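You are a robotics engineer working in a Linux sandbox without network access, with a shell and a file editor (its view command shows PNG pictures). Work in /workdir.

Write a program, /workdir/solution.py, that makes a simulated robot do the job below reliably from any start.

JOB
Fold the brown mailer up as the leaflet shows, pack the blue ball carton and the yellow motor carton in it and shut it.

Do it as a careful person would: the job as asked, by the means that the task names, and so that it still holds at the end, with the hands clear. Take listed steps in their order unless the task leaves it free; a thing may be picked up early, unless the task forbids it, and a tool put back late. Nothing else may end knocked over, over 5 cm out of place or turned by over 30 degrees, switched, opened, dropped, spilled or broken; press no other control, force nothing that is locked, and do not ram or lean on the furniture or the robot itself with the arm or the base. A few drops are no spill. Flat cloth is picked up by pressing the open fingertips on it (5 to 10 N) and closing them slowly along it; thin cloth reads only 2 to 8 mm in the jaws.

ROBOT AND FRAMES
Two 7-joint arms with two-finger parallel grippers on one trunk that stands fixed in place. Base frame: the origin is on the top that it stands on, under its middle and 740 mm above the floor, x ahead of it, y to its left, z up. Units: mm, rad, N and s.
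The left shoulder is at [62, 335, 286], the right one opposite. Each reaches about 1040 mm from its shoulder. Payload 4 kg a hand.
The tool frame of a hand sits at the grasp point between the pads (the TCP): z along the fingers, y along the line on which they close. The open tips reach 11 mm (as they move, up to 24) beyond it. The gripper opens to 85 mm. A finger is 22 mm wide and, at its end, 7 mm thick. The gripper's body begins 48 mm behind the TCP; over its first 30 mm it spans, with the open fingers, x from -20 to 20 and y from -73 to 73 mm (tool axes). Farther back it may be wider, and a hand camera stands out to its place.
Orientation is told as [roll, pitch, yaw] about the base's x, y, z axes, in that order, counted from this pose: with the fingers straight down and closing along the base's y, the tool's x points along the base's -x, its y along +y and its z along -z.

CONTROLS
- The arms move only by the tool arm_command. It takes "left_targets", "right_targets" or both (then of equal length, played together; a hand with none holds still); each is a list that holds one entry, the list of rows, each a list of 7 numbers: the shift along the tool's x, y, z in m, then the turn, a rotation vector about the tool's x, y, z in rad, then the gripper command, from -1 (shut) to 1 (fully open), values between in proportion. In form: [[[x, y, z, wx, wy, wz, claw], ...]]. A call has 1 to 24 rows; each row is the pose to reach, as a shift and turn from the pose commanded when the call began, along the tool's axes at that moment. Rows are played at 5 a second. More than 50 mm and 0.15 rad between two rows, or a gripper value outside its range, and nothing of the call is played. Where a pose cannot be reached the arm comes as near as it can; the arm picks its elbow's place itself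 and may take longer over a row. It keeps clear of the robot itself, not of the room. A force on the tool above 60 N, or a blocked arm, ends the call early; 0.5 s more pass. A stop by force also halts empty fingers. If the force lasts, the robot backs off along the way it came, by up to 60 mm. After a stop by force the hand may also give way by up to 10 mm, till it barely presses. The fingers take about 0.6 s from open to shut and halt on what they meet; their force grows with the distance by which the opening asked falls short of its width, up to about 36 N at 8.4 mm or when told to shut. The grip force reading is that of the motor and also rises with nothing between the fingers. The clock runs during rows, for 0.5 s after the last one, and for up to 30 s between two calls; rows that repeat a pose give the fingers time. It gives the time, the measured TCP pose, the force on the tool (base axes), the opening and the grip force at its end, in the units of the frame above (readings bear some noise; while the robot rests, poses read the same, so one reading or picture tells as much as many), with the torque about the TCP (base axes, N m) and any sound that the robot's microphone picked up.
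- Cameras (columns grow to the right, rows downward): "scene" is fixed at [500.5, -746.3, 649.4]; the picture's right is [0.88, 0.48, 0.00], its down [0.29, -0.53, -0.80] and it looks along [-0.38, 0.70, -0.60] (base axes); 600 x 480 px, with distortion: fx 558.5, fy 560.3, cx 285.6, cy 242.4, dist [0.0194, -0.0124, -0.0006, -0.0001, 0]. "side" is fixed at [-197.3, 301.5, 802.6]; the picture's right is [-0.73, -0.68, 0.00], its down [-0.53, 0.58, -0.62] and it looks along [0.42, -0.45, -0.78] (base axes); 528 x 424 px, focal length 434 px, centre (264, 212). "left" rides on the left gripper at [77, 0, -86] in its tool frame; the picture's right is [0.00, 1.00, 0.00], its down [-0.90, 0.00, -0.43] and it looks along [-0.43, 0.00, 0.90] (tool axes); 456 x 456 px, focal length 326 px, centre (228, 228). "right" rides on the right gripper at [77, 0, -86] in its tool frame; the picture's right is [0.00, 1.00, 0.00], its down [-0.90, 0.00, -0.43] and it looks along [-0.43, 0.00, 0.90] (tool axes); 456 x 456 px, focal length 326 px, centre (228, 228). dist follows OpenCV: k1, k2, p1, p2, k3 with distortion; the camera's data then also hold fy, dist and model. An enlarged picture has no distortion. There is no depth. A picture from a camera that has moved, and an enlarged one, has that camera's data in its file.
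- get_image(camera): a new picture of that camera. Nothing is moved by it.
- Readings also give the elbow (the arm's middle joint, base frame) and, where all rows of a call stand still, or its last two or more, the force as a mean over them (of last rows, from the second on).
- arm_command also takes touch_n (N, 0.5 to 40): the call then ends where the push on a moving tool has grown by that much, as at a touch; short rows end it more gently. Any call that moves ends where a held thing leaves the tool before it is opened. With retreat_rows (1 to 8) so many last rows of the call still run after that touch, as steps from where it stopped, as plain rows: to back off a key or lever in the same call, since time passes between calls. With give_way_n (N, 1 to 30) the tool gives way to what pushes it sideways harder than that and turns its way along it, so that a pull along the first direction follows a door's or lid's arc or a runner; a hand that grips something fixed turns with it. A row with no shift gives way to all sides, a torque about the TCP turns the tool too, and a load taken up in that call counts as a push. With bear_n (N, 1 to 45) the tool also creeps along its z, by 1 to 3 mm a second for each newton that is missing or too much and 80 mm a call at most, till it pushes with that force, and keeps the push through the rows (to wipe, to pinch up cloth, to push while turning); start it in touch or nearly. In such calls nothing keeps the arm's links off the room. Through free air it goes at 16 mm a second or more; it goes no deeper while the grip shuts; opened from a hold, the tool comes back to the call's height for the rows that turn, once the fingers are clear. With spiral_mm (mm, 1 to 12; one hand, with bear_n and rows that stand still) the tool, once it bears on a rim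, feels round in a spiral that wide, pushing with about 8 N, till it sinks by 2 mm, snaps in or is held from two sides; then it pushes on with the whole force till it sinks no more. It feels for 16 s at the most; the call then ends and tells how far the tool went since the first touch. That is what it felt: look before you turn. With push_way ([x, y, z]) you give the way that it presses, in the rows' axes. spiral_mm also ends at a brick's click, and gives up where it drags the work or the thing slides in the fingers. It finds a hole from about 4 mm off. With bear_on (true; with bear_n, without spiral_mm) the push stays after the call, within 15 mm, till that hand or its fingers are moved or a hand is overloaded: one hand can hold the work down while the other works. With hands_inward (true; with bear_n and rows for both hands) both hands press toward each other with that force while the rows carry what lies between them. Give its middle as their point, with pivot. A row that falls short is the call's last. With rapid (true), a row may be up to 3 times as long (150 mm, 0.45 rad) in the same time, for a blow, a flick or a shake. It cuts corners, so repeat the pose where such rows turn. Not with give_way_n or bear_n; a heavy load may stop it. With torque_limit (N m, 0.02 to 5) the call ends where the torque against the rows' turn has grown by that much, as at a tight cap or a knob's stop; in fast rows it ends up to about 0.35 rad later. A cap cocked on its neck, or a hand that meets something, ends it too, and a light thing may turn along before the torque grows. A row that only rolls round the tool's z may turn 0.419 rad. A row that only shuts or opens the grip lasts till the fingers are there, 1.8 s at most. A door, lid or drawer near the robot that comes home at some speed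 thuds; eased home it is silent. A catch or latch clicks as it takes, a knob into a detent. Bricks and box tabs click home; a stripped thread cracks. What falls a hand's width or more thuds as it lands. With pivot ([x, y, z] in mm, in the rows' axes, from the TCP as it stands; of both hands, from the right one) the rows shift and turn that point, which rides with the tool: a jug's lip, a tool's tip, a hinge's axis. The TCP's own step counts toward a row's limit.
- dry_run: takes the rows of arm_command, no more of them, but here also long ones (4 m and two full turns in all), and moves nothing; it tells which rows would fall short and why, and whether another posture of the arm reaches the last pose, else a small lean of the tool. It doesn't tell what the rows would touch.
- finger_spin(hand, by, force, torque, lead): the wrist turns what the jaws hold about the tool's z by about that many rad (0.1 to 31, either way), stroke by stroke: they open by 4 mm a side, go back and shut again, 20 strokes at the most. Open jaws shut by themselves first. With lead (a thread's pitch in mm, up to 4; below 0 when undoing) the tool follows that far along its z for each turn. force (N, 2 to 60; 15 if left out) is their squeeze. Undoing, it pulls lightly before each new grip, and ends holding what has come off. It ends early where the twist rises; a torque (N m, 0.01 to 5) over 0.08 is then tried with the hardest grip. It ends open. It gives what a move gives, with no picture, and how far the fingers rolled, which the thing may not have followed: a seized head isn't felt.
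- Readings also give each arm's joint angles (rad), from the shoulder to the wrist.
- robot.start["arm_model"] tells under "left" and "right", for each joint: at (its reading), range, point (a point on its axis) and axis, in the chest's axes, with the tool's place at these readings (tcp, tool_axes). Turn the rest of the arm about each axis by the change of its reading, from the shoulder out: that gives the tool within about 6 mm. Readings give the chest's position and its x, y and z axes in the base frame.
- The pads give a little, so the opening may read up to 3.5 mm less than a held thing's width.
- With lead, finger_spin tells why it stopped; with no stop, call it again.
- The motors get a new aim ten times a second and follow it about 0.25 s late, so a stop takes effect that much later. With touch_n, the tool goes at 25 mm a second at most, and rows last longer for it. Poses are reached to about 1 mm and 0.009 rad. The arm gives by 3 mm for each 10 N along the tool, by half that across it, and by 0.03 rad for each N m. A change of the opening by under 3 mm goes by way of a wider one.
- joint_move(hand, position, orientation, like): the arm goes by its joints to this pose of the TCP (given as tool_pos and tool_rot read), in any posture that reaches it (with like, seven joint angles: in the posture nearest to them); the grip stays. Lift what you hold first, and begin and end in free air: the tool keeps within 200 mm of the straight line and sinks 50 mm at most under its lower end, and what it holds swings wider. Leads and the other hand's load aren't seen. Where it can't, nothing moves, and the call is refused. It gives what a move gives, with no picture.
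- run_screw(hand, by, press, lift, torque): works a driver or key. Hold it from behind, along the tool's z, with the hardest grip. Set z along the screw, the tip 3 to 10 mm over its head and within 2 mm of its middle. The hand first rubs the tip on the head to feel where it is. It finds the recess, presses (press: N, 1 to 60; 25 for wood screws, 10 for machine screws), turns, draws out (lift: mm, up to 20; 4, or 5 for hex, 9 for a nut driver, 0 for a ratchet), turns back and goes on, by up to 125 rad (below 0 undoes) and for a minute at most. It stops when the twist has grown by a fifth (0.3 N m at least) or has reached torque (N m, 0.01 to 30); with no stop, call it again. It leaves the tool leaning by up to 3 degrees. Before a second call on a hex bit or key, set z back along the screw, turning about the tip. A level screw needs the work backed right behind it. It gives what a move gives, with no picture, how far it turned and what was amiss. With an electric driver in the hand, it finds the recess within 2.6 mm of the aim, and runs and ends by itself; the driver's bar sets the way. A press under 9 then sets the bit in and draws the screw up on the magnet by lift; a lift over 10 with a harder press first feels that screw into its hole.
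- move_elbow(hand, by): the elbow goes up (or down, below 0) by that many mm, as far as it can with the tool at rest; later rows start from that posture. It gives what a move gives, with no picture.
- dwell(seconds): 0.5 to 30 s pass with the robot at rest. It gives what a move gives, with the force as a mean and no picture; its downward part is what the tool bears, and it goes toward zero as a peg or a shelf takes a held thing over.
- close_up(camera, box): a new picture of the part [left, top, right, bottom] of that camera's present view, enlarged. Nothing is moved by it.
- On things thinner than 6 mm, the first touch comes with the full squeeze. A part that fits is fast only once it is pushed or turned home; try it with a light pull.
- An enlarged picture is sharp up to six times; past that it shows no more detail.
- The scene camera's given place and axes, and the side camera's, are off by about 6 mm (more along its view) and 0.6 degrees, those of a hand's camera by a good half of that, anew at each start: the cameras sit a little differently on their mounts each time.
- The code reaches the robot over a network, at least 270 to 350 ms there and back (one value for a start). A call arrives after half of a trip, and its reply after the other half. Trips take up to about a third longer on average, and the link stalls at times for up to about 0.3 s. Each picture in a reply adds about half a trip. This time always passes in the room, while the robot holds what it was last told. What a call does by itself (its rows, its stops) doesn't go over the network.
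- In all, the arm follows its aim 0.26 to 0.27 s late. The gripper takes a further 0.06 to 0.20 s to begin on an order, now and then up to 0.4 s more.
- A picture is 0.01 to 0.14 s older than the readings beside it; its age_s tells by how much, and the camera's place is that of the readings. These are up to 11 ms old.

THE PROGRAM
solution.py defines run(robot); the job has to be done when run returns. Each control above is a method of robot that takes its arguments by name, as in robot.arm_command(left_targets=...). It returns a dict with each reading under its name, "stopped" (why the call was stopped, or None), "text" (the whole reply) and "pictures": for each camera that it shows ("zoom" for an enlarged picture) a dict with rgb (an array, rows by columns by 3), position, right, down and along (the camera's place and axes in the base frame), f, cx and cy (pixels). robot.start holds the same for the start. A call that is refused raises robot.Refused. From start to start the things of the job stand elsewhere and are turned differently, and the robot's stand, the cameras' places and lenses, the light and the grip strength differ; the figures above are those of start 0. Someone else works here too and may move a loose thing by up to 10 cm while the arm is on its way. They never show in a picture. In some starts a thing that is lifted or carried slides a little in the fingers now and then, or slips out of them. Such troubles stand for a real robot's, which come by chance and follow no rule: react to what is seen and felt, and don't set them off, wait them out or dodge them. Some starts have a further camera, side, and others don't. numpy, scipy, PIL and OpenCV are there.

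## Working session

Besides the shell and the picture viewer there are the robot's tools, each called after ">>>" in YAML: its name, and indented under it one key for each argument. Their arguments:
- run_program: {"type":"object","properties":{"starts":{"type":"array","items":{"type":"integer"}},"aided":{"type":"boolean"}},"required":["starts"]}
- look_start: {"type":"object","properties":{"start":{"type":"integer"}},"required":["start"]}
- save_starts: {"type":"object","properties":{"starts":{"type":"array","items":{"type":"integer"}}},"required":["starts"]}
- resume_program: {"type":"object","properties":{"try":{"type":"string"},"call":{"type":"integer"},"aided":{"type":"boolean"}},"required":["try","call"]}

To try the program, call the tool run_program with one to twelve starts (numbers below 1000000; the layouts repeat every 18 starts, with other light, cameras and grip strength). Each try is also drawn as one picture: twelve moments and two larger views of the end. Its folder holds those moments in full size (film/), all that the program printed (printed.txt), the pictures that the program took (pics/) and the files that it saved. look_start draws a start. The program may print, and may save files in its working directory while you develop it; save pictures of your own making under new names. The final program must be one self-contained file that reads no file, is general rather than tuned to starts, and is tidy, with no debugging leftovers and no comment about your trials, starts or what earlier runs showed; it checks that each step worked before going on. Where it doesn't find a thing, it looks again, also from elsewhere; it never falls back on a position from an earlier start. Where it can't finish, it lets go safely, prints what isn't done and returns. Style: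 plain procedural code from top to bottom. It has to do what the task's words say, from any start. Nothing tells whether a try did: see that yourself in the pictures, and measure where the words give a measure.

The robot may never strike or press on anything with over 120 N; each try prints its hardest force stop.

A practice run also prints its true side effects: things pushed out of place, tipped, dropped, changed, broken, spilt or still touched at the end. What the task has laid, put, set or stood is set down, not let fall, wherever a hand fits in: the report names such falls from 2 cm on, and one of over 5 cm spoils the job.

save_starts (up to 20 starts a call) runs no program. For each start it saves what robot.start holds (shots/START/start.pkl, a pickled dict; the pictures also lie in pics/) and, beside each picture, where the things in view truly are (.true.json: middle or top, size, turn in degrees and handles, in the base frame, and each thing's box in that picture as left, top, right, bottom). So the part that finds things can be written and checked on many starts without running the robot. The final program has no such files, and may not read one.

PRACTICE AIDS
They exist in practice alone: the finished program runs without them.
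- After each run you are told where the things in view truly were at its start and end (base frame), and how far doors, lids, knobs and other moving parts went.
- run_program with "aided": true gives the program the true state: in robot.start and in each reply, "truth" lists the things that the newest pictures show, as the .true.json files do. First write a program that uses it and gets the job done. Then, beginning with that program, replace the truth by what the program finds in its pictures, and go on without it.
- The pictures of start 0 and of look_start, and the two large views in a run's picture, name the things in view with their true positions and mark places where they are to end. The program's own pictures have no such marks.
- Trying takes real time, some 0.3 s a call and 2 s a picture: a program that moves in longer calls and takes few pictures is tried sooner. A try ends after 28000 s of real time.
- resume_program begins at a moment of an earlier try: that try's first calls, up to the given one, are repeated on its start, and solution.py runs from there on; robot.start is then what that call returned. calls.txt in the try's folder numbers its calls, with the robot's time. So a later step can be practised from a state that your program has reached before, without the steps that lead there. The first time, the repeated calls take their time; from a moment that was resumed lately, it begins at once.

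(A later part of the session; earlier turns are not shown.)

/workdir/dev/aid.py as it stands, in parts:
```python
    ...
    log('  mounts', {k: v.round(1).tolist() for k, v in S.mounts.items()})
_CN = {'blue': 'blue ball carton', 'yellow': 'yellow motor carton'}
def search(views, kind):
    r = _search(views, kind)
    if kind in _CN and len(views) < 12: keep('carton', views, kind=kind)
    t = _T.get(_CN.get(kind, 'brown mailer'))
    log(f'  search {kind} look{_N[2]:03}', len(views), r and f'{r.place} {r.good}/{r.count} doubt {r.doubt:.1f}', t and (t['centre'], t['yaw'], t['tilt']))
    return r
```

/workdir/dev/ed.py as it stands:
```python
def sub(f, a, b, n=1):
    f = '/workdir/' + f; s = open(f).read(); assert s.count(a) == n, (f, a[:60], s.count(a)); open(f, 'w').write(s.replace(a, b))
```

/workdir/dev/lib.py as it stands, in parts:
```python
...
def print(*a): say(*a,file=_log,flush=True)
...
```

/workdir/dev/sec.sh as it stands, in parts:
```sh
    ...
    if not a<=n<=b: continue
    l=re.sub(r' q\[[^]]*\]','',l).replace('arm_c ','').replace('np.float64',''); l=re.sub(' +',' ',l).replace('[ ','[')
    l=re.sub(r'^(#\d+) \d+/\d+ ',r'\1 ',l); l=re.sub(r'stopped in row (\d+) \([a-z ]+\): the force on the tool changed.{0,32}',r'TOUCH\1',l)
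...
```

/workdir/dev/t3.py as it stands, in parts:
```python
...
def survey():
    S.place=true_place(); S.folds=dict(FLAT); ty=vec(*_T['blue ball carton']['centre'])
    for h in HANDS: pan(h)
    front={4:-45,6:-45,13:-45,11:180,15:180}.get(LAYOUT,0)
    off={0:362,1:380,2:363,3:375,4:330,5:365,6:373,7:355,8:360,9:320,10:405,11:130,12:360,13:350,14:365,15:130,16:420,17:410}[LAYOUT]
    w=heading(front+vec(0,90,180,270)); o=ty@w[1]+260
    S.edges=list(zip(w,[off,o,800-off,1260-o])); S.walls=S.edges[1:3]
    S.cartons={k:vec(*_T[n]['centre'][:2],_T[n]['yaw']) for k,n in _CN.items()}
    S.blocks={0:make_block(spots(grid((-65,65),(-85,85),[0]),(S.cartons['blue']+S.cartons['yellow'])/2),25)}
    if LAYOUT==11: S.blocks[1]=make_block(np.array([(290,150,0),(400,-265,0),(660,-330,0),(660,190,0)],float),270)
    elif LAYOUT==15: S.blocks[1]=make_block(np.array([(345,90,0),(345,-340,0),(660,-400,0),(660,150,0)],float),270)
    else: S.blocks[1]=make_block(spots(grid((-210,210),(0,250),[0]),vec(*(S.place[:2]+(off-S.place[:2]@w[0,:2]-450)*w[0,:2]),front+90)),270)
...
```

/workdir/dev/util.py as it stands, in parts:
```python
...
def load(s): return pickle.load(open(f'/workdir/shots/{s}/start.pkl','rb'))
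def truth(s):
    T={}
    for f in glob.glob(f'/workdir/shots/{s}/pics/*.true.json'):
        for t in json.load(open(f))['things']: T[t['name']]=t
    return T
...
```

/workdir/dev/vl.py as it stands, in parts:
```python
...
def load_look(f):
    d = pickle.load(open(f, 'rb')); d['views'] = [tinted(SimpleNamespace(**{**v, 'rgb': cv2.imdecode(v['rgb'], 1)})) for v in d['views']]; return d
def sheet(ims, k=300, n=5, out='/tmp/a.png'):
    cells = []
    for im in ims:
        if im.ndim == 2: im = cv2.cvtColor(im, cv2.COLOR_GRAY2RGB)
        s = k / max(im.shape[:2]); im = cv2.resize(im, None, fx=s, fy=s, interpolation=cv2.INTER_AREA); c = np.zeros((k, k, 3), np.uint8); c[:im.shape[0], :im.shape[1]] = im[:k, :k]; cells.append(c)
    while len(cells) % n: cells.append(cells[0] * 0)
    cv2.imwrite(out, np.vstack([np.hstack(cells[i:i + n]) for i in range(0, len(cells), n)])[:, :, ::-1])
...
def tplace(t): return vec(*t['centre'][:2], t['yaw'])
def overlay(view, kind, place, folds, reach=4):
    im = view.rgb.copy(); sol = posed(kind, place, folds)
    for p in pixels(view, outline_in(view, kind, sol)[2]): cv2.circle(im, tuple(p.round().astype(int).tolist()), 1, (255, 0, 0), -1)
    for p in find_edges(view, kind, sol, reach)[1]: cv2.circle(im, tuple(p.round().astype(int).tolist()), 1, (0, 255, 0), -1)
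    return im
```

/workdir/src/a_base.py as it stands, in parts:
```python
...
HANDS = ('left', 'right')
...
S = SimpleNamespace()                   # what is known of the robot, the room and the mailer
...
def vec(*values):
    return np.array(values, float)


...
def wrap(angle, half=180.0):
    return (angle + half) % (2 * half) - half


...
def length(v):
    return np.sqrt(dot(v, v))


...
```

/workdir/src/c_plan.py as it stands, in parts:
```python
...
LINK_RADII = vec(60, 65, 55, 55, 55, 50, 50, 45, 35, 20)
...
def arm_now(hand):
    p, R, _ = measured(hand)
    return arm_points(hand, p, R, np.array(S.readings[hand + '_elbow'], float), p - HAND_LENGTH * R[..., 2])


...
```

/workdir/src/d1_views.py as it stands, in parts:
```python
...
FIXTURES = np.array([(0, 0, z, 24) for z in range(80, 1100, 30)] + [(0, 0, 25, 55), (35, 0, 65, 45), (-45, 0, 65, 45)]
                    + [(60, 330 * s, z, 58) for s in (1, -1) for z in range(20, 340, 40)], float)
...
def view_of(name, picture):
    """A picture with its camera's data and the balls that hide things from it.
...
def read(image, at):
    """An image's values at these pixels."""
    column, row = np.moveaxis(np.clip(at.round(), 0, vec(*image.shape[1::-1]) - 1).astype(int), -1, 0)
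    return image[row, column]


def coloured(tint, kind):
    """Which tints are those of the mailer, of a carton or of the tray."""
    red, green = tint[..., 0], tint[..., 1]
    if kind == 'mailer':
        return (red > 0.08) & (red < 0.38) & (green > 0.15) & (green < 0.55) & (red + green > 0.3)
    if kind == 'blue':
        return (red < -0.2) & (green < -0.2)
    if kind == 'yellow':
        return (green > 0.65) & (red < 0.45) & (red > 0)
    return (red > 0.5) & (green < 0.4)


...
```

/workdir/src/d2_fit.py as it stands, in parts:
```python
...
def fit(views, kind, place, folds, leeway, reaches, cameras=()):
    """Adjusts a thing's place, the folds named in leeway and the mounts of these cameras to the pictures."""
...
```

```bash
cd /workdir; for s in 2 6; do echo "--- $s"; grep -n "search\|!!\|== roll\|go_and\|pick_up" runs/037_start$s/log.txt | sed 's/ q\[[^]]*\].*//; s/np.float64//g' | cut -c1-190 | head -34; done
```

```text
--- 2
1:  search mailer look000 4 [251.9 201.7  85.1] 162/287 doubt 0.6 ([249.0, 201.0, 2.0], 85.0, 0)
18:  search mailer look000 12 [249.9 202.4  85.4] 1011/1504 doubt 0.2 ([249.0, 201.0, 2.0], 85.0, 0)
21:  search blue look001 16 [133.2 633.3 135.7] 77/105 doubt 2.7 ([136.0, 632.0, 13.0], 135.0, 0)
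22:  search yellow look001 16 [ 86.4 573.7 146. ] 136/136 doubt 2.1 ([87.0, 574.0, 14.0], 145.0, 0)
176:== roll_side rt=778 front=90 back=84 +fe=90 +be=89 +o=90 +t=82 +i=98 -fe=82 -be=83 @264,188,31
209:== roll_side rt=917 front=90 back=84 +fe=90 +be=89 +o=90 +t=82 +i=98 -fe=90 -be=89 -o=90 -t=86 -i=93 @329,193,90
210:  search blue look019 2 [136.5 633.2 120.3] 11/22 doubt 16.6 ([136.0, 632.0, 13.0], 135.0, 0)
211:  search blue look020 2 [136.5 633.2 120.3] 11/22 doubt 16.6 ([136.0, 632.0, 13.0], 135.0, 0)
212:  search blue look021 2 [136.5 633.2 120.3] 11/22 doubt 16.6 ([136.0, 632.0, 13.0], 135.0, 0)
213:  search blue look022 2 [136.5 633.2 120.3] 11/22 doubt 16.6 ([136.0, 632.0, 13.0], 135.0, 0)
214:!! back_off Failed('the blue carton was not found')
221:  search blue look024 2 [131.8 636.3 134. ] 18/22 doubt 10.5 ([136.0, 632.0, 13.0], 135.0, 0)
222:#260 948/579 joint find_carton>go_and_see>swing_to l tip[393  56 321] F[-0.4 -0.9 -0.1] w18.8
223:  search blue look025 3 [134.3 632.1 133.6] 40/44 doubt 3.0 ([136.0, 632.0, 13.0], 135.0, 0)
225:#262 953/586 joint pick_up>travel>swing_to l tip[436 192 278] F[ 0.  -0.1  0.1] w18.8
226:#263 954/588 arm_c move_carton>pick_up>travel l tip[437 193 148] F[-0.1  0.4  0.7] w63.8
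227:#265 957/591 arm_c pack>move_carton>pick_up l tip[437 192  47] F[ 0.1  0.4 -0.4] w63.8
228:#266 960/593 arm_c pack>move_carton>pick_up l tip[438 192  16] F[ 0.8 -1.   0.8] w63.8
229:#267 962/595 arm_c pack>move_carton>pick_up l tip[437 191  13] F[-0.5 -0.5 -0.1] w43.8
230:#268 965/597 arm_c pack>move_carton>pick_up l tip[436 191 103] F[ 0.3 -0.9 -1.6] w43.8
238:  search blue look027 3 [326.6 163.9 179.9] 36/44 doubt 2.2 ([327.0, 165.0, 12.0], 0.0, 0)
240:  search yellow look028 2 [ 85.3 574.5 135.7] 19/19 doubt 15.4 ([87.0, 574.0, 14.0], 145.0, 0)
241:#284 1002/624 arm_c find_carton>go_and_see>rise l tip[-26   9 281] F[-0.7  0.4 -0.1] w51.5
242:#285 1008/630 joint find_carton>go_and_see>swing_to l tip[285 127 324] F[ 0.2 -0.2  0.2] w51.5
243:  search yellow look029 3 [ 86.1 574.8 141.9] 39/39 doubt 4.3 ([87.0, 574.0, 14.0], 145.0, 0)
244:#287 1011/633 joint find_carton>go_and_see>swing_to l tip[435  99 324] F[ 0.1 -0.8 -0.3] w51.5
245:  search yellow look030 4 [ 84.5 572.  144.8] 65/65 doubt 2.4 ([87.0, 574.0, 14.0], 145.0, 0)
247:#289 1017/638 joint pick_up>travel>swing_to l tip[377 242 282] F[0.2 0.1 0.4] w51.5
248:#290 1019/641 arm_c move_carton>pick_up>travel l tip[379 241 151] F[ 0.2 -0.2  0.6] w56.2
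249:#292 1021/643 arm_c pack>move_carton>pick_up l tip[378 237  49] F[-0.2 -0.  -0.6] w56.2
250:#293 1024/646 arm_c pack>move_carton>pick_up l tip[379 238  19] F[0.7 0.2 0.1] w56.2
251:#294 1025/647 arm_c pack>move_carton>pick_up l tip[378 237  16] F[-0.7  0.9  0.4] w35.9
252:#295 1029/650 arm_c pack>move_carton>pick_up l tip[380 236 107] F[ 0.5 -0.9 -0.9] w35.9
260:  search yellow look032 3 [324.8 216.2   0.3] 32/32 doubt 3.7 ([326.0, 216.0, 13.0], -1.0, 0)
--- 6
1:  search mailer look000 4 [ 193.2 -190.7   36. ] 138/276 doubt 1.0 ([189.0, -193.0, 2.0], 37.0, 0)
18:  search mailer look000 12 [ 190.5 -192.    36.5] 981/1475 doubt 0.2 ([189.0, -193.0, 2.0], 37.0, 0)
21:  search blue look001 16 [458.1 121.1 121.8] 121/166 doubt 2.0 ([457.0, 121.0, 13.0], -57.0, 0)
22:  search yellow look001 16 [520.3 166.3 133.5] 126/132 doubt 2.7 ([517.0, 168.0, 14.0], -48.0, 0)
123:#148 516/351 joint look>go_and_see>swing_to r tip[235  44 269] F[0.6 0.7 0.3] w0.0
177:== roll_side rt=802 front=90 back=83 +fe=90 +be=89 +o=90 +t=80 +i=99 -fe=83 -be=81 @270,-76,-60
212:== roll_side rt=981 front=90 back=84 +fe=90 +be=89 +o=90 +t=80 +i=99 -fe=90 -be=89 -o=90 -t=84 -i=95 @301,-79,150
213:  search blue look021 2 [456.6 121.8 121.3] 26/37 doubt 7.9 ([457.0, 121.0, 13.0], -57.0, 0)
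214:#249 998/600 joint find_carton>go_and_see>swing_to r tip[-114  -35  269] F[-0.2 -0.6  0.9] w0.2
215:  search blue look022 3 [456.9 122.1 123.1] 41/59 doubt 3.3 ([457.0, 121.0, 13.0], -57.0, 0)
220:#254 1010/612 joint pick_up>travel>swing_to l tip[ -40 -252  279] F[-0.4 -0.  -0.1] w30.0
221:#255 1011/614 arm_c move_carton>pick_up>travel l tip[ -39 -253  146] F[ 0.2 -0.1 -0.4] w63.8
222:!! back_off Failed('the blue carton has been moved')
227:  search blue look024 3 [457.1 120.4 120.4] 45/57 doubt 2.6 ([457.0, 121.0, 13.0], -57.0, 0)
229:#267 1033/632 joint pick_up>travel>swing_to l tip[ -38 -250  284] F[0.5 0.1 0.3] w63.8
230:#268 1035/634 arm_c move_carton>pick_up>travel l tip[ -36 -251  148] F[-0.3  0.3 -0.1] w63.8
231:!! back_off Failed('the blue carton has been moved')
235:  search blue look026 3 [457.5 120.7 122.7] 46/57 doubt 2.2 ([457.0, 121.0, 13.0], -57.0, 0)
237:#279 1050/645 joint pick_up>travel>swing_to l tip[ -38 -250  284] F[ 0.9 -0.2  0.6] w63.8
238:#280 1051/647 arm_c move_carton>pick_up>travel l tip[ -38 -251  148] F[ 0.7 -0.2 -0.4] w63.8
239:#282 1054/650 arm_c pack>move_carton>pick_up l tip[ -44 -247   46] F[ 0.3 -0.1 -0.2] w63.8
240:#283 1056/652 arm_c pack>move_carton>pick_up l tip[ -43 -247   17] F[-0.2 -0.  -0.4] w63.8
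241:#284 1059/655 arm_c pack>move_carton>pick_up l tip[ -45 -246   13] F[ 0.1 -0.   0.8] w43.8
242:#285 1062/657 arm_c pack>move_carton>pick_up l tip[ -46 -246  104] F[-0.5 -0.2 -0.6] w43.8
249:  search blue look028 4 [327.7 -90.2  60. ] 43/50 doubt 1.7 ([327.0, -90.0, 12.0], -120.0, 0)
251:  search yellow look029 2 [518.8 169.2 134.3] 34/34 doubt 10.3 ([517.0, 168.0, 14.0], -48.0, 0)
252:#301 1093/680 arm_c find_carton>go_and_see>rise l tip[-23   7 282] F[-0.5  0.1 -0.5] w51.6
253:#302 1096/684 joint find_carton>go_and_see>swing_to l tip[-64 -90 271] F[ 0.7 -0.4 -1. ] w51.6
254:  search yellow look030 3 [517.8 169.6 130.1] 54/54 doubt 3.9 ([517.0, 168.0, 14.0], -48.0, 0)
256:#304 1101/689 joint pick_up>travel>swing_to l tip[ -67 -323  282] F[0.  0.1 0.3] w51.6
257:#305 1103/691 arm_c move_carton>pick_up>travel l tip[ -66 -323  151] F[-0.4 -0.5  0.2] w56.3
258:!! back_off Failed('the yellow carton has been moved')
262:  search yellow look032 3 [518.3 166.6 129.2] 59/60 doubt 3.4 ([517.0, 168.0, 14.0], -48.0, 0)
264:#315 1116/701 joint pick_up>travel>swing_to l tip[ -65 -320  282] F[-0.   0.2  0.2] w56.3
```

```bash
cd /workdir; sh dev/sec.sh 037_start9 437 500 210 | head -70
```

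```text
#437 joint travel>swing_to r tip[-134 -173 319] w49.5 front=90 back=85 +fe=90 +be=89 +o=90 +t=86 +i=94 +w=98 -fe=90 -be=89 -o=90 -t=91 -i=89 -w=97 @268,-50,60
#438 joint approach>swing_to l tip[58 -54 276] w0.0
 look046 ['sc', 'si', 'le', 'ri'] 228/228 doubt 0.4 0.2s [0.4 1. -0. ] {'-i': '95/89'}
#443 take_hold>approach l tip[61 -55 79] w33.9
#444 slide>take_hold l tip[60 -54 28] w33.9 @268,-49,60
#445 slide>take_hold l tip[59 -54 27] w2.8
#446 arrange>slide l tip[20 8 27] w2.8 @210,-80,82
#447 arrange>slide l tip[37 26 27] w2.8 @152,-112,105
#448 arrange>slide l tip[58 -55 27] F[0.8 0.3 2.9] w2.8
 look047 ['sc', 'si', 'ri'] 111/111 doubt 1.0 0.1s [0.5 0.5 -0.2] {'-i': '95/89'}
#452 let_go>set_grip l tip[60 -53 26] w30.2
#453 shut_lid>let_go l tip[61 -52 77] w30.2
#454 let_go>rise l tip[64 -53 278] w30.2
#455 REFUSED joint_move left it found no way there; nothing moved
#456 joint approach>swing_to l tip[36 30 278] w30.2
#457 REFUSED joint_move left it found no way there; nothing moved
#458 joint approach>swing_to l tip[27 50 279] w30.2
#459 REFUSED joint_move left it found no way there; nothing moved
#460 approach>swing_to l tip[2 112 283] w30.2
 look048 ['sc', 'si', 'le', 'ri'] 247/251 doubt 0.7 0.2s [0.6 -0.1 0.1] {'-i': '95/89'}
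#465 enter>approach l tip[1 114 29] w0.0
#466 shut_lid l tip[0 77 28] w0.0
#467 shut_lid l tip[0 68 27] w0.0
#468 REFUSED joint_move right it found no way there; nothing moved
#469 joint approach>swing_to r tip[-94 -41 299] w49.5
#470 REFUSED joint_move right it found no way there; nothing moved
#471 joint approach>swing_to r tip[-70 -12 294] w49.5
#472 joint approach>swing_to r tip[-47 16 289] w49.5
#473 joint approach>swing_to r tip[-24 44 284] w49.5
#474 REFUSED joint_move right it found no way there; nothing moved
#475 approach>swing_to r tip[-5 66 281] w49.5 ['right hand out of reach, approached as far as the arm can: row 2 (row 2: the arm would meet the other arm; short by 8.0 mm and 0.035 rad)']
#476 enter>approach r tip[-4 66 234] w64.2
#477 bend_flap>pinch_lid r tip[-4 66 234] w64.2 ['right hand out of reach, approached as far as the arm can: row 1 (row 1: the arm would meet the other arm; short by 8.0 mm and 0.0 rad)']
!! back_off Failed('the right hand did not get through')
#478 back_off>back_off r tip[-5 67 284] w64.2
#479 back_off>back_off l tip[1 104 62] w0.0
#480 back_off>rise l tip[2 103 272] F[-0.4 1.3 -4. ] w0.0 ['left hand out of reach, approached as far as the arm can: row 5 (row 5: the arm would meet the other arm; short by 11.0 mm and 0.0 rad)']
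#481 REFUSED joint_move left it found no way there; nothing moved
#482 REFUSED joint_move left it found no way there; nothing moved
#483 REFUSED joint_move left it found no way there; nothing moved
#484 travel>swing_to l tip[1 103 272] F[-0.7 2.1 -2.8] w0.0 ['left hand out of reach, approached as far as the arm can: row 1 (row 1: the arm would meet the other arm; short by 24.0 mm and 0.14 rad)']
 look049 ['sc', 'si', 'le', 'ri'] 281/290 doubt 0.7 1.4s [1.1 0.3 0.2] {'-i': '95/89'}
 choose 1 0.0s [153.1 -111.7 105.2] side 0 margin 31 {'bend': 'right', 'tuck': 'right', 'hold_back': 'left'} {'bend': 1, 'tuck': 1, 'hold_back': 0} {'bend': 0.0, 'tuck': 0.0, 'hold_back': -20.0}
#489 joint travel>swing_to r tip[-110 -143 323] w64.4
#490 REFUSED joint_move left it found no way there; nothing moved
#491 REFUSED joint_move left it found no way there; nothing moved
#492 REFUSED joint_move left it found no way there; nothing moved
#493 approach>swing_to l tip[0 112 285] w0.0
 look050 ['sc', 'si', 'le', 'ri'] 261/270 doubt 0.7 0.1s [0.1 0.1 0.1] {'-i': '95/89'}
#498 enter>approach l tip[1 112 29] w0.0
#499 shut_lid l tip[0 75 29] w0.0
#500 shut_lid l tip[1 67 29] w0.0
```

```bash
cd /workdir; grep "^#45[4-9]\|^#46[05]\|^#47[5-7]\|choose" runs/037_start9/log.txt | tail -22 | sed 's/front=.*@/@/' | cut -c1-260; ls runs/037_start9/film
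```

```text
  choose 1 0.0s [270.8 -53.6 104.9] side 0 margin 45 {'work': 'left'} {'work': 0} {'work': 0.0}
  choose 1 0.0s [272.5 -55.7 104.5] side -1 margin -12 {'work': 'right', 'hold_lid': 'left'} {'work': 0, 'hold_lid': (0, -1)} {'work': 0.0, 'hold_lid': 0.0}
  choose 3563 0.8s [270. -50. 120.] side -1 margin 45 {'work': 'right', 'hold_lid': 'left'} {'work': 0, 'hold_lid': (0, -1)} {'work': 0.0, 'hold_lid': 0.0}
  choose 1 0.0s [266.  -49.9 120.4] side 1 margin -63 {'work': 'right', 'hold_lid': 'left'} {'work': 0, 'hold_lid': (0, 1)} {'work': 20.0, 'hold_lid': 20.0}
  choose 3850 0.5s [270. -50.  60.] side 1 margin 45 {'work': 'left', 'hold_lid': 'right'} {'work': 0, 'hold_lid': (0, 1)} {'work': 0.0, 'hold_lid': 0.0}
  choose 1 0.0s [267.8 -50.1  59.7] side 0 margin -30 {'bend': 'right', 'tuck': 'right', 'hold_back': 'left'} {'bend': 1, 'tuck': 1, 'hold_back': 0} {'bend': 0.0, 'tuck': 0.0, 'hold_back': -20.0}
  choose 4156 0.9s [ 150. -110.  105.] side 0 margin 29 {'bend': 'right', 'tuck': 'right', 'hold_back': 'left'} {'bend': -1, 'tuck': 1, 'hold_back': 0} {'bend': -20.0, 'tuck': 0.0, 'hold_back': -20.0}
#454 1410/940 arm_c shut_lid>let_go>rise l tip[ 64 -53 278] F[ 0.5 -0.1 -0.7] w30.2 q[ 1.7  0.1  0.6  1.8 -0.1  1.1  0.1] @152,-112,105  
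#455 REFUSED joint_move left it found no way there; nothing moved
#456 1412/942 joint enter>approach>swing_to l tip[ 36  30 278] F[-0.3 -0.2  0.6] w30.2 q[2.1 0.4 0.6 1.4 0.1 1.5 0.6] @152,-112,105  
#457 REFUSED joint_move left it found no way there; nothing moved
#458 1413/944 joint enter>approach>swing_to l tip[ 27  50 279] F[ 0.6 -0.8  1.1] w30.2 q[2.1 0.5 0.6 1.3 0.2 1.6 0.7] @152,-112,105  
#459 REFUSED joint_move left it found no way there; nothing moved
#460 1417/948 arm_c enter>approach>swing_to l tip[  2 112 283] F[-0.  -0.4 -0.9] w30.2 q[ 1.7  0.8 -0.6  1.1  0.9  2.   0.7] @152,-112,105  
#465 1422/953 arm_c shut_lid>enter>approach l tip[  1 114  29] F[0.1 0.3 0.2] w0.0 q[ 1.7  1.1 -0.5  1.3  0.9  1.6  0.3] @152,-112,105  
#475 1437/968 arm_c enter>approach>swing_to r tip[ -5  66 281] F[0.  0.4 1.1] w49.5 q[ 0.4 -0.4 -0.7  2.1 -0.2  1.4 -2.2] @152,-112,105  ['right hand out of reach, approached as far as the arm can: row 2 (row 2: the arm would meet the other arm; short by 8.0 m
#476 1440/971 arm_c pinch_lid>enter>approach r tip[ -4  66 234] F[-0.4  0.8 -0.1] w64.2 q[-0.3 -0.7 -0.9  2.2 -0.5  1.4 -1.7] @152,-112,105  
#477 1441/972 arm_c shut_lid>bend_flap>pinch_lid r tip[ -4  66 234] F[-0.4  0.   0.2] w64.2 q[-0.3 -0.7 -0.9  2.2 -0.5  1.4 -1.7] @152,-112,105  ['right hand out of reach, approached as far as the arm can: row 1 (row 1: the arm would meet the other arm; short 
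  choose 1 0.0s [ 153.1 -111.7  105.2] side 0 margin 31 {'bend': 'right', 'tuck': 'right', 'hold_back': 'left'} {'bend': 1, 'tuck': 1, 'hold_back': 0} {'bend': 0.0, 'tuck': 0.0, 'hold_back': -20.0}
  choose 1 0.0s [ 152.4 -111.9  105. ] side 0 margin 30 {'bend': 'right', 'tuck': 'right', 'hold_back': 'left'} {'bend': 1, 'tuck': 1, 'hold_back': 0} {'bend': 0.0, 'tuck': 0.0, 'hold_back': -20.0}
  choose 1 0.0s [ 152.6 -112.   105. ] side 0 margin 30 {'bend': 'right', 'tuck': 'right', 'hold_back': 'left'} {'bend': 1, 'tuck': 1, 'hold_back': 0} {'bend': 0.0, 'tuck': 0.0, 'hold_back': -20.0}
  choose 1 0.0s [ 152.4 -112.   105. ] side 0 margin 30 {'bend': 'right', 'tuck': 'right', 'hold_back': 'left'} {'bend': 1, 'tuck': 1, 'hold_back': 0} {'bend': 0.0, 'tuck': 0.0, 'hold_back': -20.0}
00_0s.png
01_95s.png
02_187s.png
03_321s.png
04_476s.png
05_634s.png
06_728s.png
07_867s.png
08_934s.png
09_990s.png
10_1072s.png
11_1142s.png
```

View /workdir/runs/037_start9/film/09_990s.png

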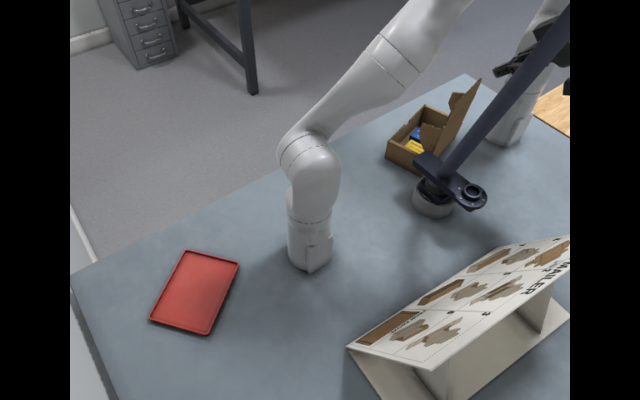

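```bash
cd /workdir; cat > dev/q4.py <<'E'
exec(open('/workdir/dev/vl.py').read())
def restore(f):
    d=load_look(f); vars(S).update(d['S']); S.readings=d['readings']
    for v in d['views']: v.tint-=S.casts[v.name]
    return d
E
cat > /tmp/q5.py <<'E'
exec(open('/workdir/dev/q4.py').read())
d=restore('runs/037_start9/look049.pkl')
for h in HANDS: print(h, S.readings[h+'_joint angles'], S.readings[h+'_elbow'], S.readings[h+'_tool_pos']); print(arm_now(h).round())
a,b=arm_now('left'),arm_now('right'); print((length(a[:,None]-b)-LINK_RADII[:,None]-LINK_RADII).round())
E
python3 /tmp/q5.py
```

```text
left [1.707, 0.799, -0.6, 1.134, 0.887, 1.969, 0.658] [25.0, 32.1, 584.4] [36.8, -141.9, 288.9]
[[  42.  181.  435.]
 [  25.   32.  584.]
 [ -41.  -45.  559.]
 [-108. -122.  534.]
 [-174. -199.  508.]
 [-120. -184.  452.]
 [ -65. -169.  395.]
 [ -14. -156.  342.]
 [ -79. -173.  311.]
 [  40. -141.  285.]]
right [-0.253, -0.644, -0.808, 2.066, -0.452, 1.56, -1.703] [-192.6, -275.0, 620.4] [90.6, -134.0, 302.7]
[[ -66. -302.  453.]
 [-193. -275.  620.]
 [ -98. -228.  618.]
 [  -3. -182.  615.]
 [  92. -135.  612.]
 [  92. -135.  533.]
 [  91. -134.  453.]
 [  91. -134.  378.]
 [ 112. -201.  402.]
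 [  91. -134.  298.]]
[[376. 420. 355. 292. 250. 224. 210. 219. 295. 267.]
 [246. 248. 170.  98.  62.  72. 107. 163. 208. 253.]
 [165. 162.  91.  43.  59.  58.  87. 142. 179. 231.]
 [ 87.  76.  26.  35. 105.  95. 110. 153. 178. 233.]
 [ 44.  17.  26.  92. 183. 169. 173. 202. 215. 269.]
 [ 20.  90.  68.  95. 165. 132. 117. 134. 153. 196.]
 [ 35. 164. 127. 124. 165. 112.  70.  66.  95. 117.]
 [ 86. 241. 197. 174. 191. 124.  59.  23.  67.  51.]
 [ 98. 245. 223. 224. 259. 198. 140. 107. 144. 120.]
 [176. 344. 295. 260. 256. 183. 105.  41.  95.  12.]]
```

```bash
cd /workdir; ls runs/037_start6/pics | grep png | tail -42 | tr '\n' ' '; cat > /tmp/q6.py <<'E'
exec(open('/workdir/dev/vl.py').read())
fs=[f for f in sorted(glob.glob('runs/037_start6/pics/*.png')) if any(os.path.basename(f).startswith(p) for p in ('256','269','281','306','317'))]
print(fs); sheet([cv2.imread(f)[:,:,::-1] for f in fs],k=380,n=3)
E
python3 /tmp/q6.py
```

```text
313_left.png 316_left.png 322_scene.png 323_side.png 324_left.png 325_right.png 330_scene.png 331_side.png 332_left.png 333_right.png 334_scene.png 335_side.png 338_left.png 341_left.png 344_scene.png 345_side.png 346_right.png 347_scene.png 348_side.png 349_left.png 352_left.png 355_scene.png 356_side.png 357_right.png 358_scene.png 359_side.png 360_left.png 363_left.png 366_scene.png 367_side.png 368_right.png 369_scene.png 370_side.png 371_left.png 374_left.png 377_scene.png 378_side.png 379_right.png 380_scene.png 381_side.png 382_left.png 385_left.png ['runs/037_start6/pics/256_right.png', 'runs/037_start6/pics/281_scene.png']
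```

```bash
cd /workdir; cat > /tmp/q6.py <<'E'
exec(open('/workdir/dev/vl.py').read())
fs=['runs/037_start6/pics/%s_left.png'%n for n in (313,316,341)]
sheet([cv2.imread(f)[:,:,::-1] for f in fs],k=456,n=3)
E
python3 /tmp/q6.py
```

```text
(no output)
```

View /tmp/a.png

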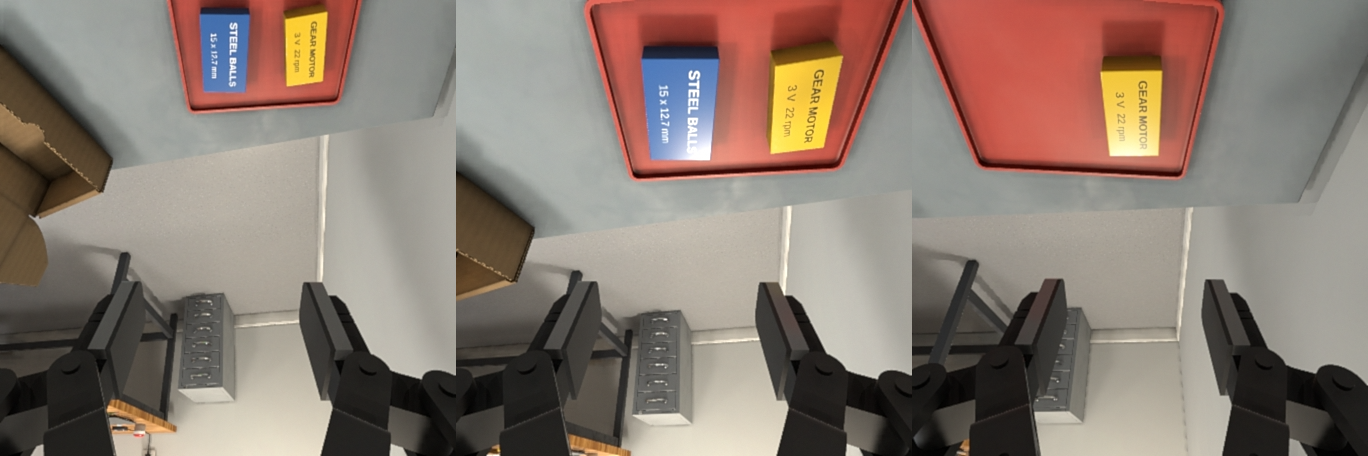

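```bash
cd /workdir; cat runs/037_start6/pics/341_left.json | head -c 600; echo; cat >> dev/q4.py <<'E'
import json
def pic(run, name):
    j=json.load(open(f'runs/{run}/pics/{name}.json')); j['rgb']=cv2.imread(f'runs/{run}/pics/{name}.png')[:,:,::-1].copy()
    v=view_of(name.split('_')[1], j); v.balls=FIXTURES; return v
E
cat > /tmp/q7.py <<'E'
exec(open('/workdir/dev/q4.py').read())
d=restore('runs/037_start6/look030.pkl'); print(S.casts, S.mounts['left'])
ims=[]
for n,k,p in (('316_left','blue',(456.9,122.1,123.1)),('341_left','yellow',(517.8,169.6,130.1)),('352_left','yellow',(517.8,169.6,130.1))):
    v=pic('037_start6',n); f=fit([v],k,vec(*p),{},{},(12,8,5,4)); print(f.place,f.good,f.count,f.doubt)
    ims+=[overlay(v,k,f.place,{})[:228,114:342], (coloured(v.tint,k)*255).astype(np.uint8)[:228,114:342]]
    print(v.tint[60:175:8,222].round(2).tolist())
sheet(ims,k=400,n=4)
E
python3 /tmp/q7.py
```

```text
{"position": [441.8, 254.6, 212.2], "right": [0.7505, 0.6609, 0.0047], "down": [0.4098, -0.471, 0.7811], "along": [0.5185, -0.5843, -0.6244], "f": 326.5, "cx": 228.0, "cy": 228.0, "age_s": 0.052}
{'scene': array([-0.,  0.], dtype=float32), 'right': array([-0.1,  0. ], dtype=float32), 'left': array([-0.,  0.], dtype=float32), 'side': array([-0.1, -0. ], dtype=float32)} [-1.5  5.1  5.4 -0.1  0.2 -0.3 -1.4  0.6]
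[461.2 114.8 123.1] 11 22 3.7554634257661257
[[-0.3400000035762787, -0.4099999964237213], [-0.3400000035762787, -0.4099999964237213], [-0.3199999928474426, -0.38999998569488525], [-0.28999999165534973, -0.3799999952316284], [-0.27000001072883606, -0.36000001430511475], [-0.23000000417232513, -0.3400000035762787], [-0.20000000298023224, -0.3199999928474426], [-0.17000000178813934, -0.28999999165534973], [-0.12999999523162842, -0.25999999046325684], [-0.09000000357627869, -0.23000000417232513], [-0.05000000074505806, -0.20000000298023224], [-0.029999999329447746, -0.17000000178813934], [-0.009999999776482582, -0.14000000059604645], [0.550000011920929, 0.11999999731779099], [1.0800000429153442, 0.20999999344348907]]
[516.3 168.3 131.9] 7 20 20.73000675141451
[[0.5099999904632568, 1.159999966621399], [0.47999998927116394, 1.4800000190734863], [0.2199999988079071, 1.1299999952316284], [0.2199999988079071, 1.059999942779541], [0.2199999988079071, 1.0], [0.20999999344348907, 0.8999999761581421], [0.20000000298023224, 0.800000011920929], [0.1899999976158142, 0.6899999976158142], [0.17000000178813934, 0.5600000023841858], [0.12999999523162842, 0.44999998807907104], [0.07999999821186066, 0.3400000035762787], [0.05000000074505806, 0.2199999988079071], [0.2800000011920929, 0.20999999344348907], [0.5400000214576721, 0.11999999731779099], [1.5499999523162842, 0.6499999761581421]]
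[516.2 168.2 131.5] 8 20 20.700647014451793
[[0.47999998927116394, 1.1799999475479126], [0.17000000178813934, 1.1699999570846558], [0.1599999964237213, 1.1200000047683716], [0.15000000596046448, 1.0499999523162842], [0.14000000059604645, 0.9700000286102295], [0.11999999731779099, 0.8799999952316284], [0.10999999940395355, 0.7799999713897705], [0.07999999821186066, 0.6700000166893005], [0.05000000074505806, 0.550000011920929], [0.03999999910593033, 0.4000000059604645], [0.03999999910593033, 0.25], [0.03999999910593033, 0.10000000149011612], [0.47999998927116394, 0.12999999523162842], [0.5899999737739563, 0.11999999731779099], [0.46000000834465027, 0.10000000149011612]]
```

View /tmp/a.png

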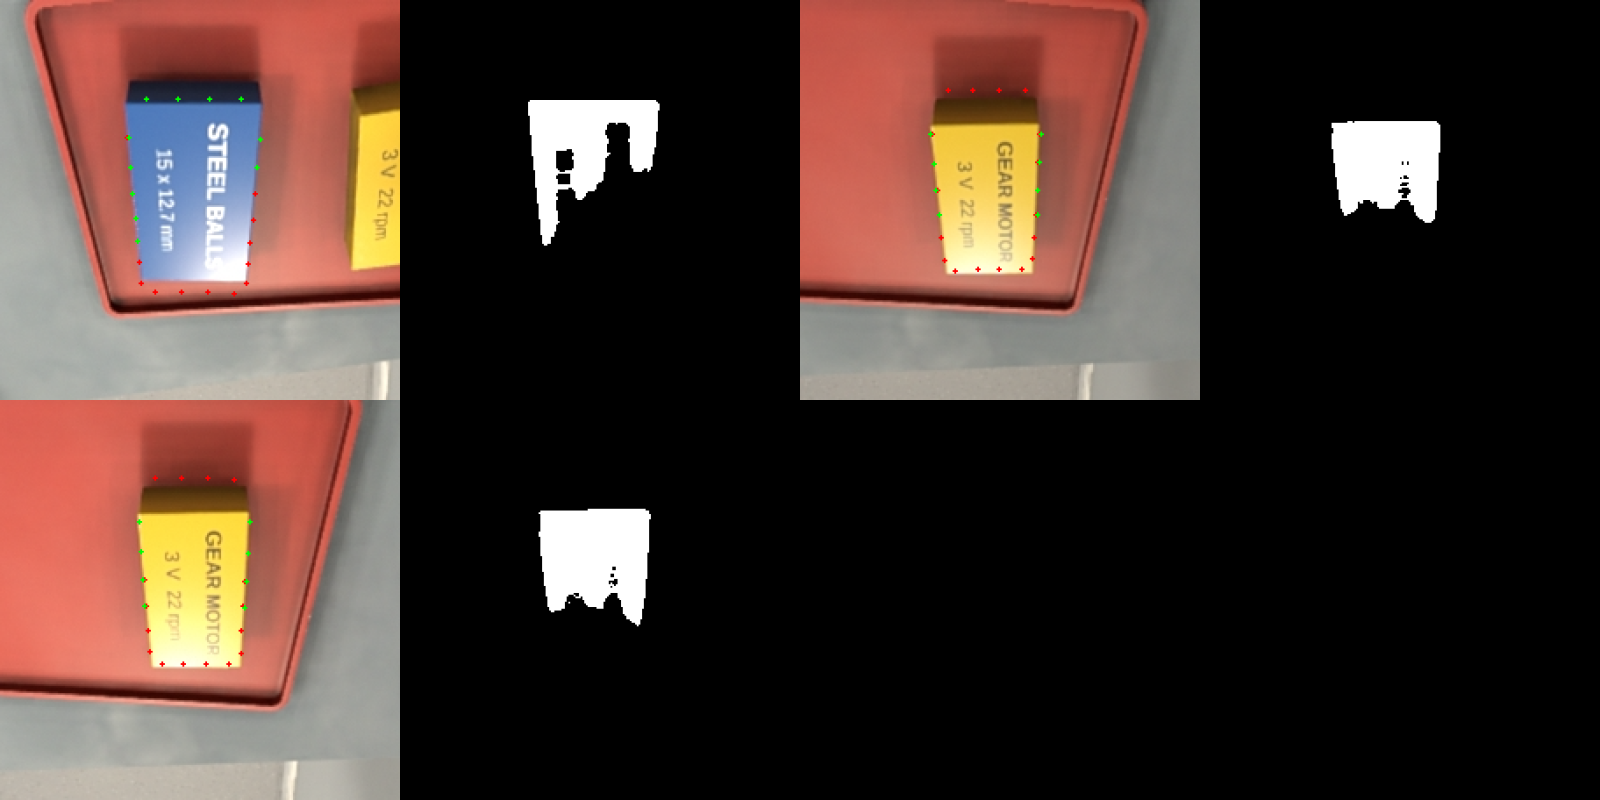

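```bash
cd /workdir; cat > dev/t5.py <<'E'
"""Carton search on saved looks: error against truth."""
exec(open('/workdir/dev/q4.py').read())
CN={'blue':'blue ball carton','yellow':'yellow motor carton'}
out=[]
for f in sorted(sum((glob.glob(f'runs/{a}/look*.pkl') for a in sys.argv[1:]),[])):
    d=pickle.load(open(f,'rb'))
    if d['tag']!='carton' or not any(v['name'] in HANDS for v in d['views']): continue
    d=restore(f); k=d['kind']; t=d['truth'].get(CN[k]); r=search(d['views'],k)
    if r is None or t is None: out.append(f'{f[5:-4]} none'); continue
    near=[v for v in d['views'] if v.name in HANDS]; q=fit(near,k,r.place,{},{},(8,5,4))
    e=q.place-tplace(t); e[2]=wrap(e[2],90)
    out.append(f'{f[9:-4].replace("/look","/")} {k[0]} {r.share:.2f} {q.share:.2f} e{length(e[:2]):.1f},{e[2]:.0f}')
print(' | '.join(out))
E
python3 dev/t5.py '036_*' '037_*' > /tmp/before.txt
cat > /tmp/p3.py <<'E'
import sys; sys.path.insert(0,'dev')
from ed import sub
sub('src/d1_views.py', "return (red < -0.2) & (green < -0.2)", "return (red < 0.15) & (green < -0.14) & (red + green < -0.16)")
sub('src/d1_views.py', "return (green > 0.65) & (red < 0.45) & (red > 0)", "return (red > 0) & (green > np.minimum(np.maximum(0.65, 2 * red), 0.1 + 3.3 * red)) & (green > 0.25)")
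E
python3 /tmp/p3.py; python3 dev/t5.py '036_*' '037_*' > /tmp/after.txt; python3 - <<'E'
a=open('/tmp/before.txt').read().strip().split(' | '); b=open('/tmp/after.txt').read().strip().split(' | ')
for x,y in zip(a,b): print(x,'->',' '.join(y.split()[2:]))
E
python3 /tmp/q7.py | grep -v '^\[\['
```

```text
start1/021 b 0.81 0.67 e3.9,0 -> 0.91 0.81 e3.9,0
start1/023 b 0.78 0.78 e1.1,-0 -> 0.78 0.78 e1.1,-0
start1/025 y 0.81 0.76 e4.5,1 -> 0.78 0.76 e3.3,-7
start1/027 y 0.75 0.76 e2.3,-0 -> 0.80 0.76 e2.2,0
start8/021 b 0.60 0.63 e1.7,2 -> 0.89 0.81 e1.7,2
start8/024 b 0.54 0.67 e1.3,1 -> 0.93 0.81 e1.3,1
start8/026 b 0.88 0.81 e1.9,0 -> 0.88 0.81 e1.9,0
start8/028 y 0.76 0.80 e1.5,-1 -> 0.76 0.80 e1.6,-1
start8/032 y 0.92 0.81 e0.5,-0 -> 0.92 0.81 e0.5,-0
start0/023 b 0.71 0.67 e2.4,-1 -> 0.90 0.81 e2.4,-1
start0/025 b 0.82 0.78 e1.1,0 -> 0.82 0.78 e1.1,0
start0/027 y 0.89 0.81 e2.2,-1 -> 0.89 0.81 e2.2,-1
start0/029 y 0.87 0.76 e0.5,0 -> 0.87 0.76 e0.5,0
start16/018 b 0.84 0.67 e3.4,1 -> 0.90 0.81 e3.4,1
start16/020 b 0.37 0.70 e1.5,1 -> 0.49 0.81 e1.7,1
start16/022 y 0.89 0.80 e1.5,-2 -> 0.89 0.80 e1.5,-2
start16/024 y 0.77 0.88 e1.3,-0 -> 0.81 0.88 e1.3,-0
start2/025 b 0.82 0.81 e1.8,0 -> 0.88 0.81 e1.8,1
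start2/027 b 0.73 0.78 e1.2,0 -> 0.90 0.78 e1.2,0
start2/029 y 0.89 0.81 e1.4,-0 -> 0.82 0.84 e3.4,-0
start2/030 y 0.93 0.90 e3.2,0 -> 0.93 0.90 e3.2,0
start2/032 y 0.86 0.80 e1.4,0 -> 0.86 0.80 e1.4,0
start3/022 b 0.73 0.81 e1.5,0 -> 0.91 0.81 e1.5,0
start3/024 b 0.73 0.74 e0.7,-0 -> 0.86 0.79 e0.7,-0
start3/026 y 0.88 0.81 e1.5,1 -> 0.88 0.81 e1.5,1
start3/028 y 0.78 0.64 e1.0,3 -> 0.86 0.76 e1.0,3
start5/024 b 0.70 0.81 e2.2,0 -> 0.82 0.81 e2.3,0
start5/026 b 0.83 0.78 e1.8,-0 -> 0.88 0.78 e1.8,-0
start5/028 y 0.92 0.80 e1.4,-0 -> 0.92 0.80 e1.4,-0
start5/030 y 0.69 0.80 e2.1,-2 -> 0.69 0.80 e2.1,-2
start6/022 b 0.64 0.63 e3.1,-0 -> 0.91 0.81 e3.1,-0
start6/024 b 0.73 0.78 e0.6,-0 -> 0.87 0.78 e0.7,-0
start6/026 b 0.74 0.78 e0.6,-0 -> 0.88 0.81 e1.7,-0
start6/028 b 0.78 0.76 e0.7,0 -> 0.89 0.89 e0.9,-0
start6/030 y 0.92 0.80 e1.6,-1 -> 0.92 0.80 e1.6,-1
start6/032 y 0.91 0.72 e2.2,-1 -> 0.91 0.80 e2.0,0
start6/034 y 0.85 0.64 e2.0,-0 -> 0.91 0.80 e1.9,0
start6/036 y 0.86 0.68 e3.2,-1 -> 0.91 0.80 e2.1,0
start6/038 y 0.89 0.72 e2.1,-0 -> 0.91 0.80 e1.9,0
start9/031 b 0.58 0.74 e1.7,-1 -> 0.89 0.81 e1.7,-1
start9/033 b 0.78 0.82 e0.3,1 -> 0.91 0.89 e0.3,1
start9/035 y 0.89 0.80 e1.0,1 -> 0.92 0.80 e1.0,1
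start9/037 y 0.90 0.89 e1.1,-0 -> 0.90 0.89 e1.1,-0
{'scene': array([-0.,  0.], dtype=float32), 'right': array([-0.1,  0. ], dtype=float32), 'left': array([-0.,  0.], dtype=float32), 'side': array([-0.1, -0. ], dtype=float32)} [-1.5  5.1  5.4 -0.1  0.2 -0.3 -1.4  0.6]
[458.2 119.6 122.9] 18 22 2.467834670280683
[518.2 166.6 132.6] 11 20 5.115090344765225
[518.1 166.5 132.6] 16 20 3.244196096001486
```

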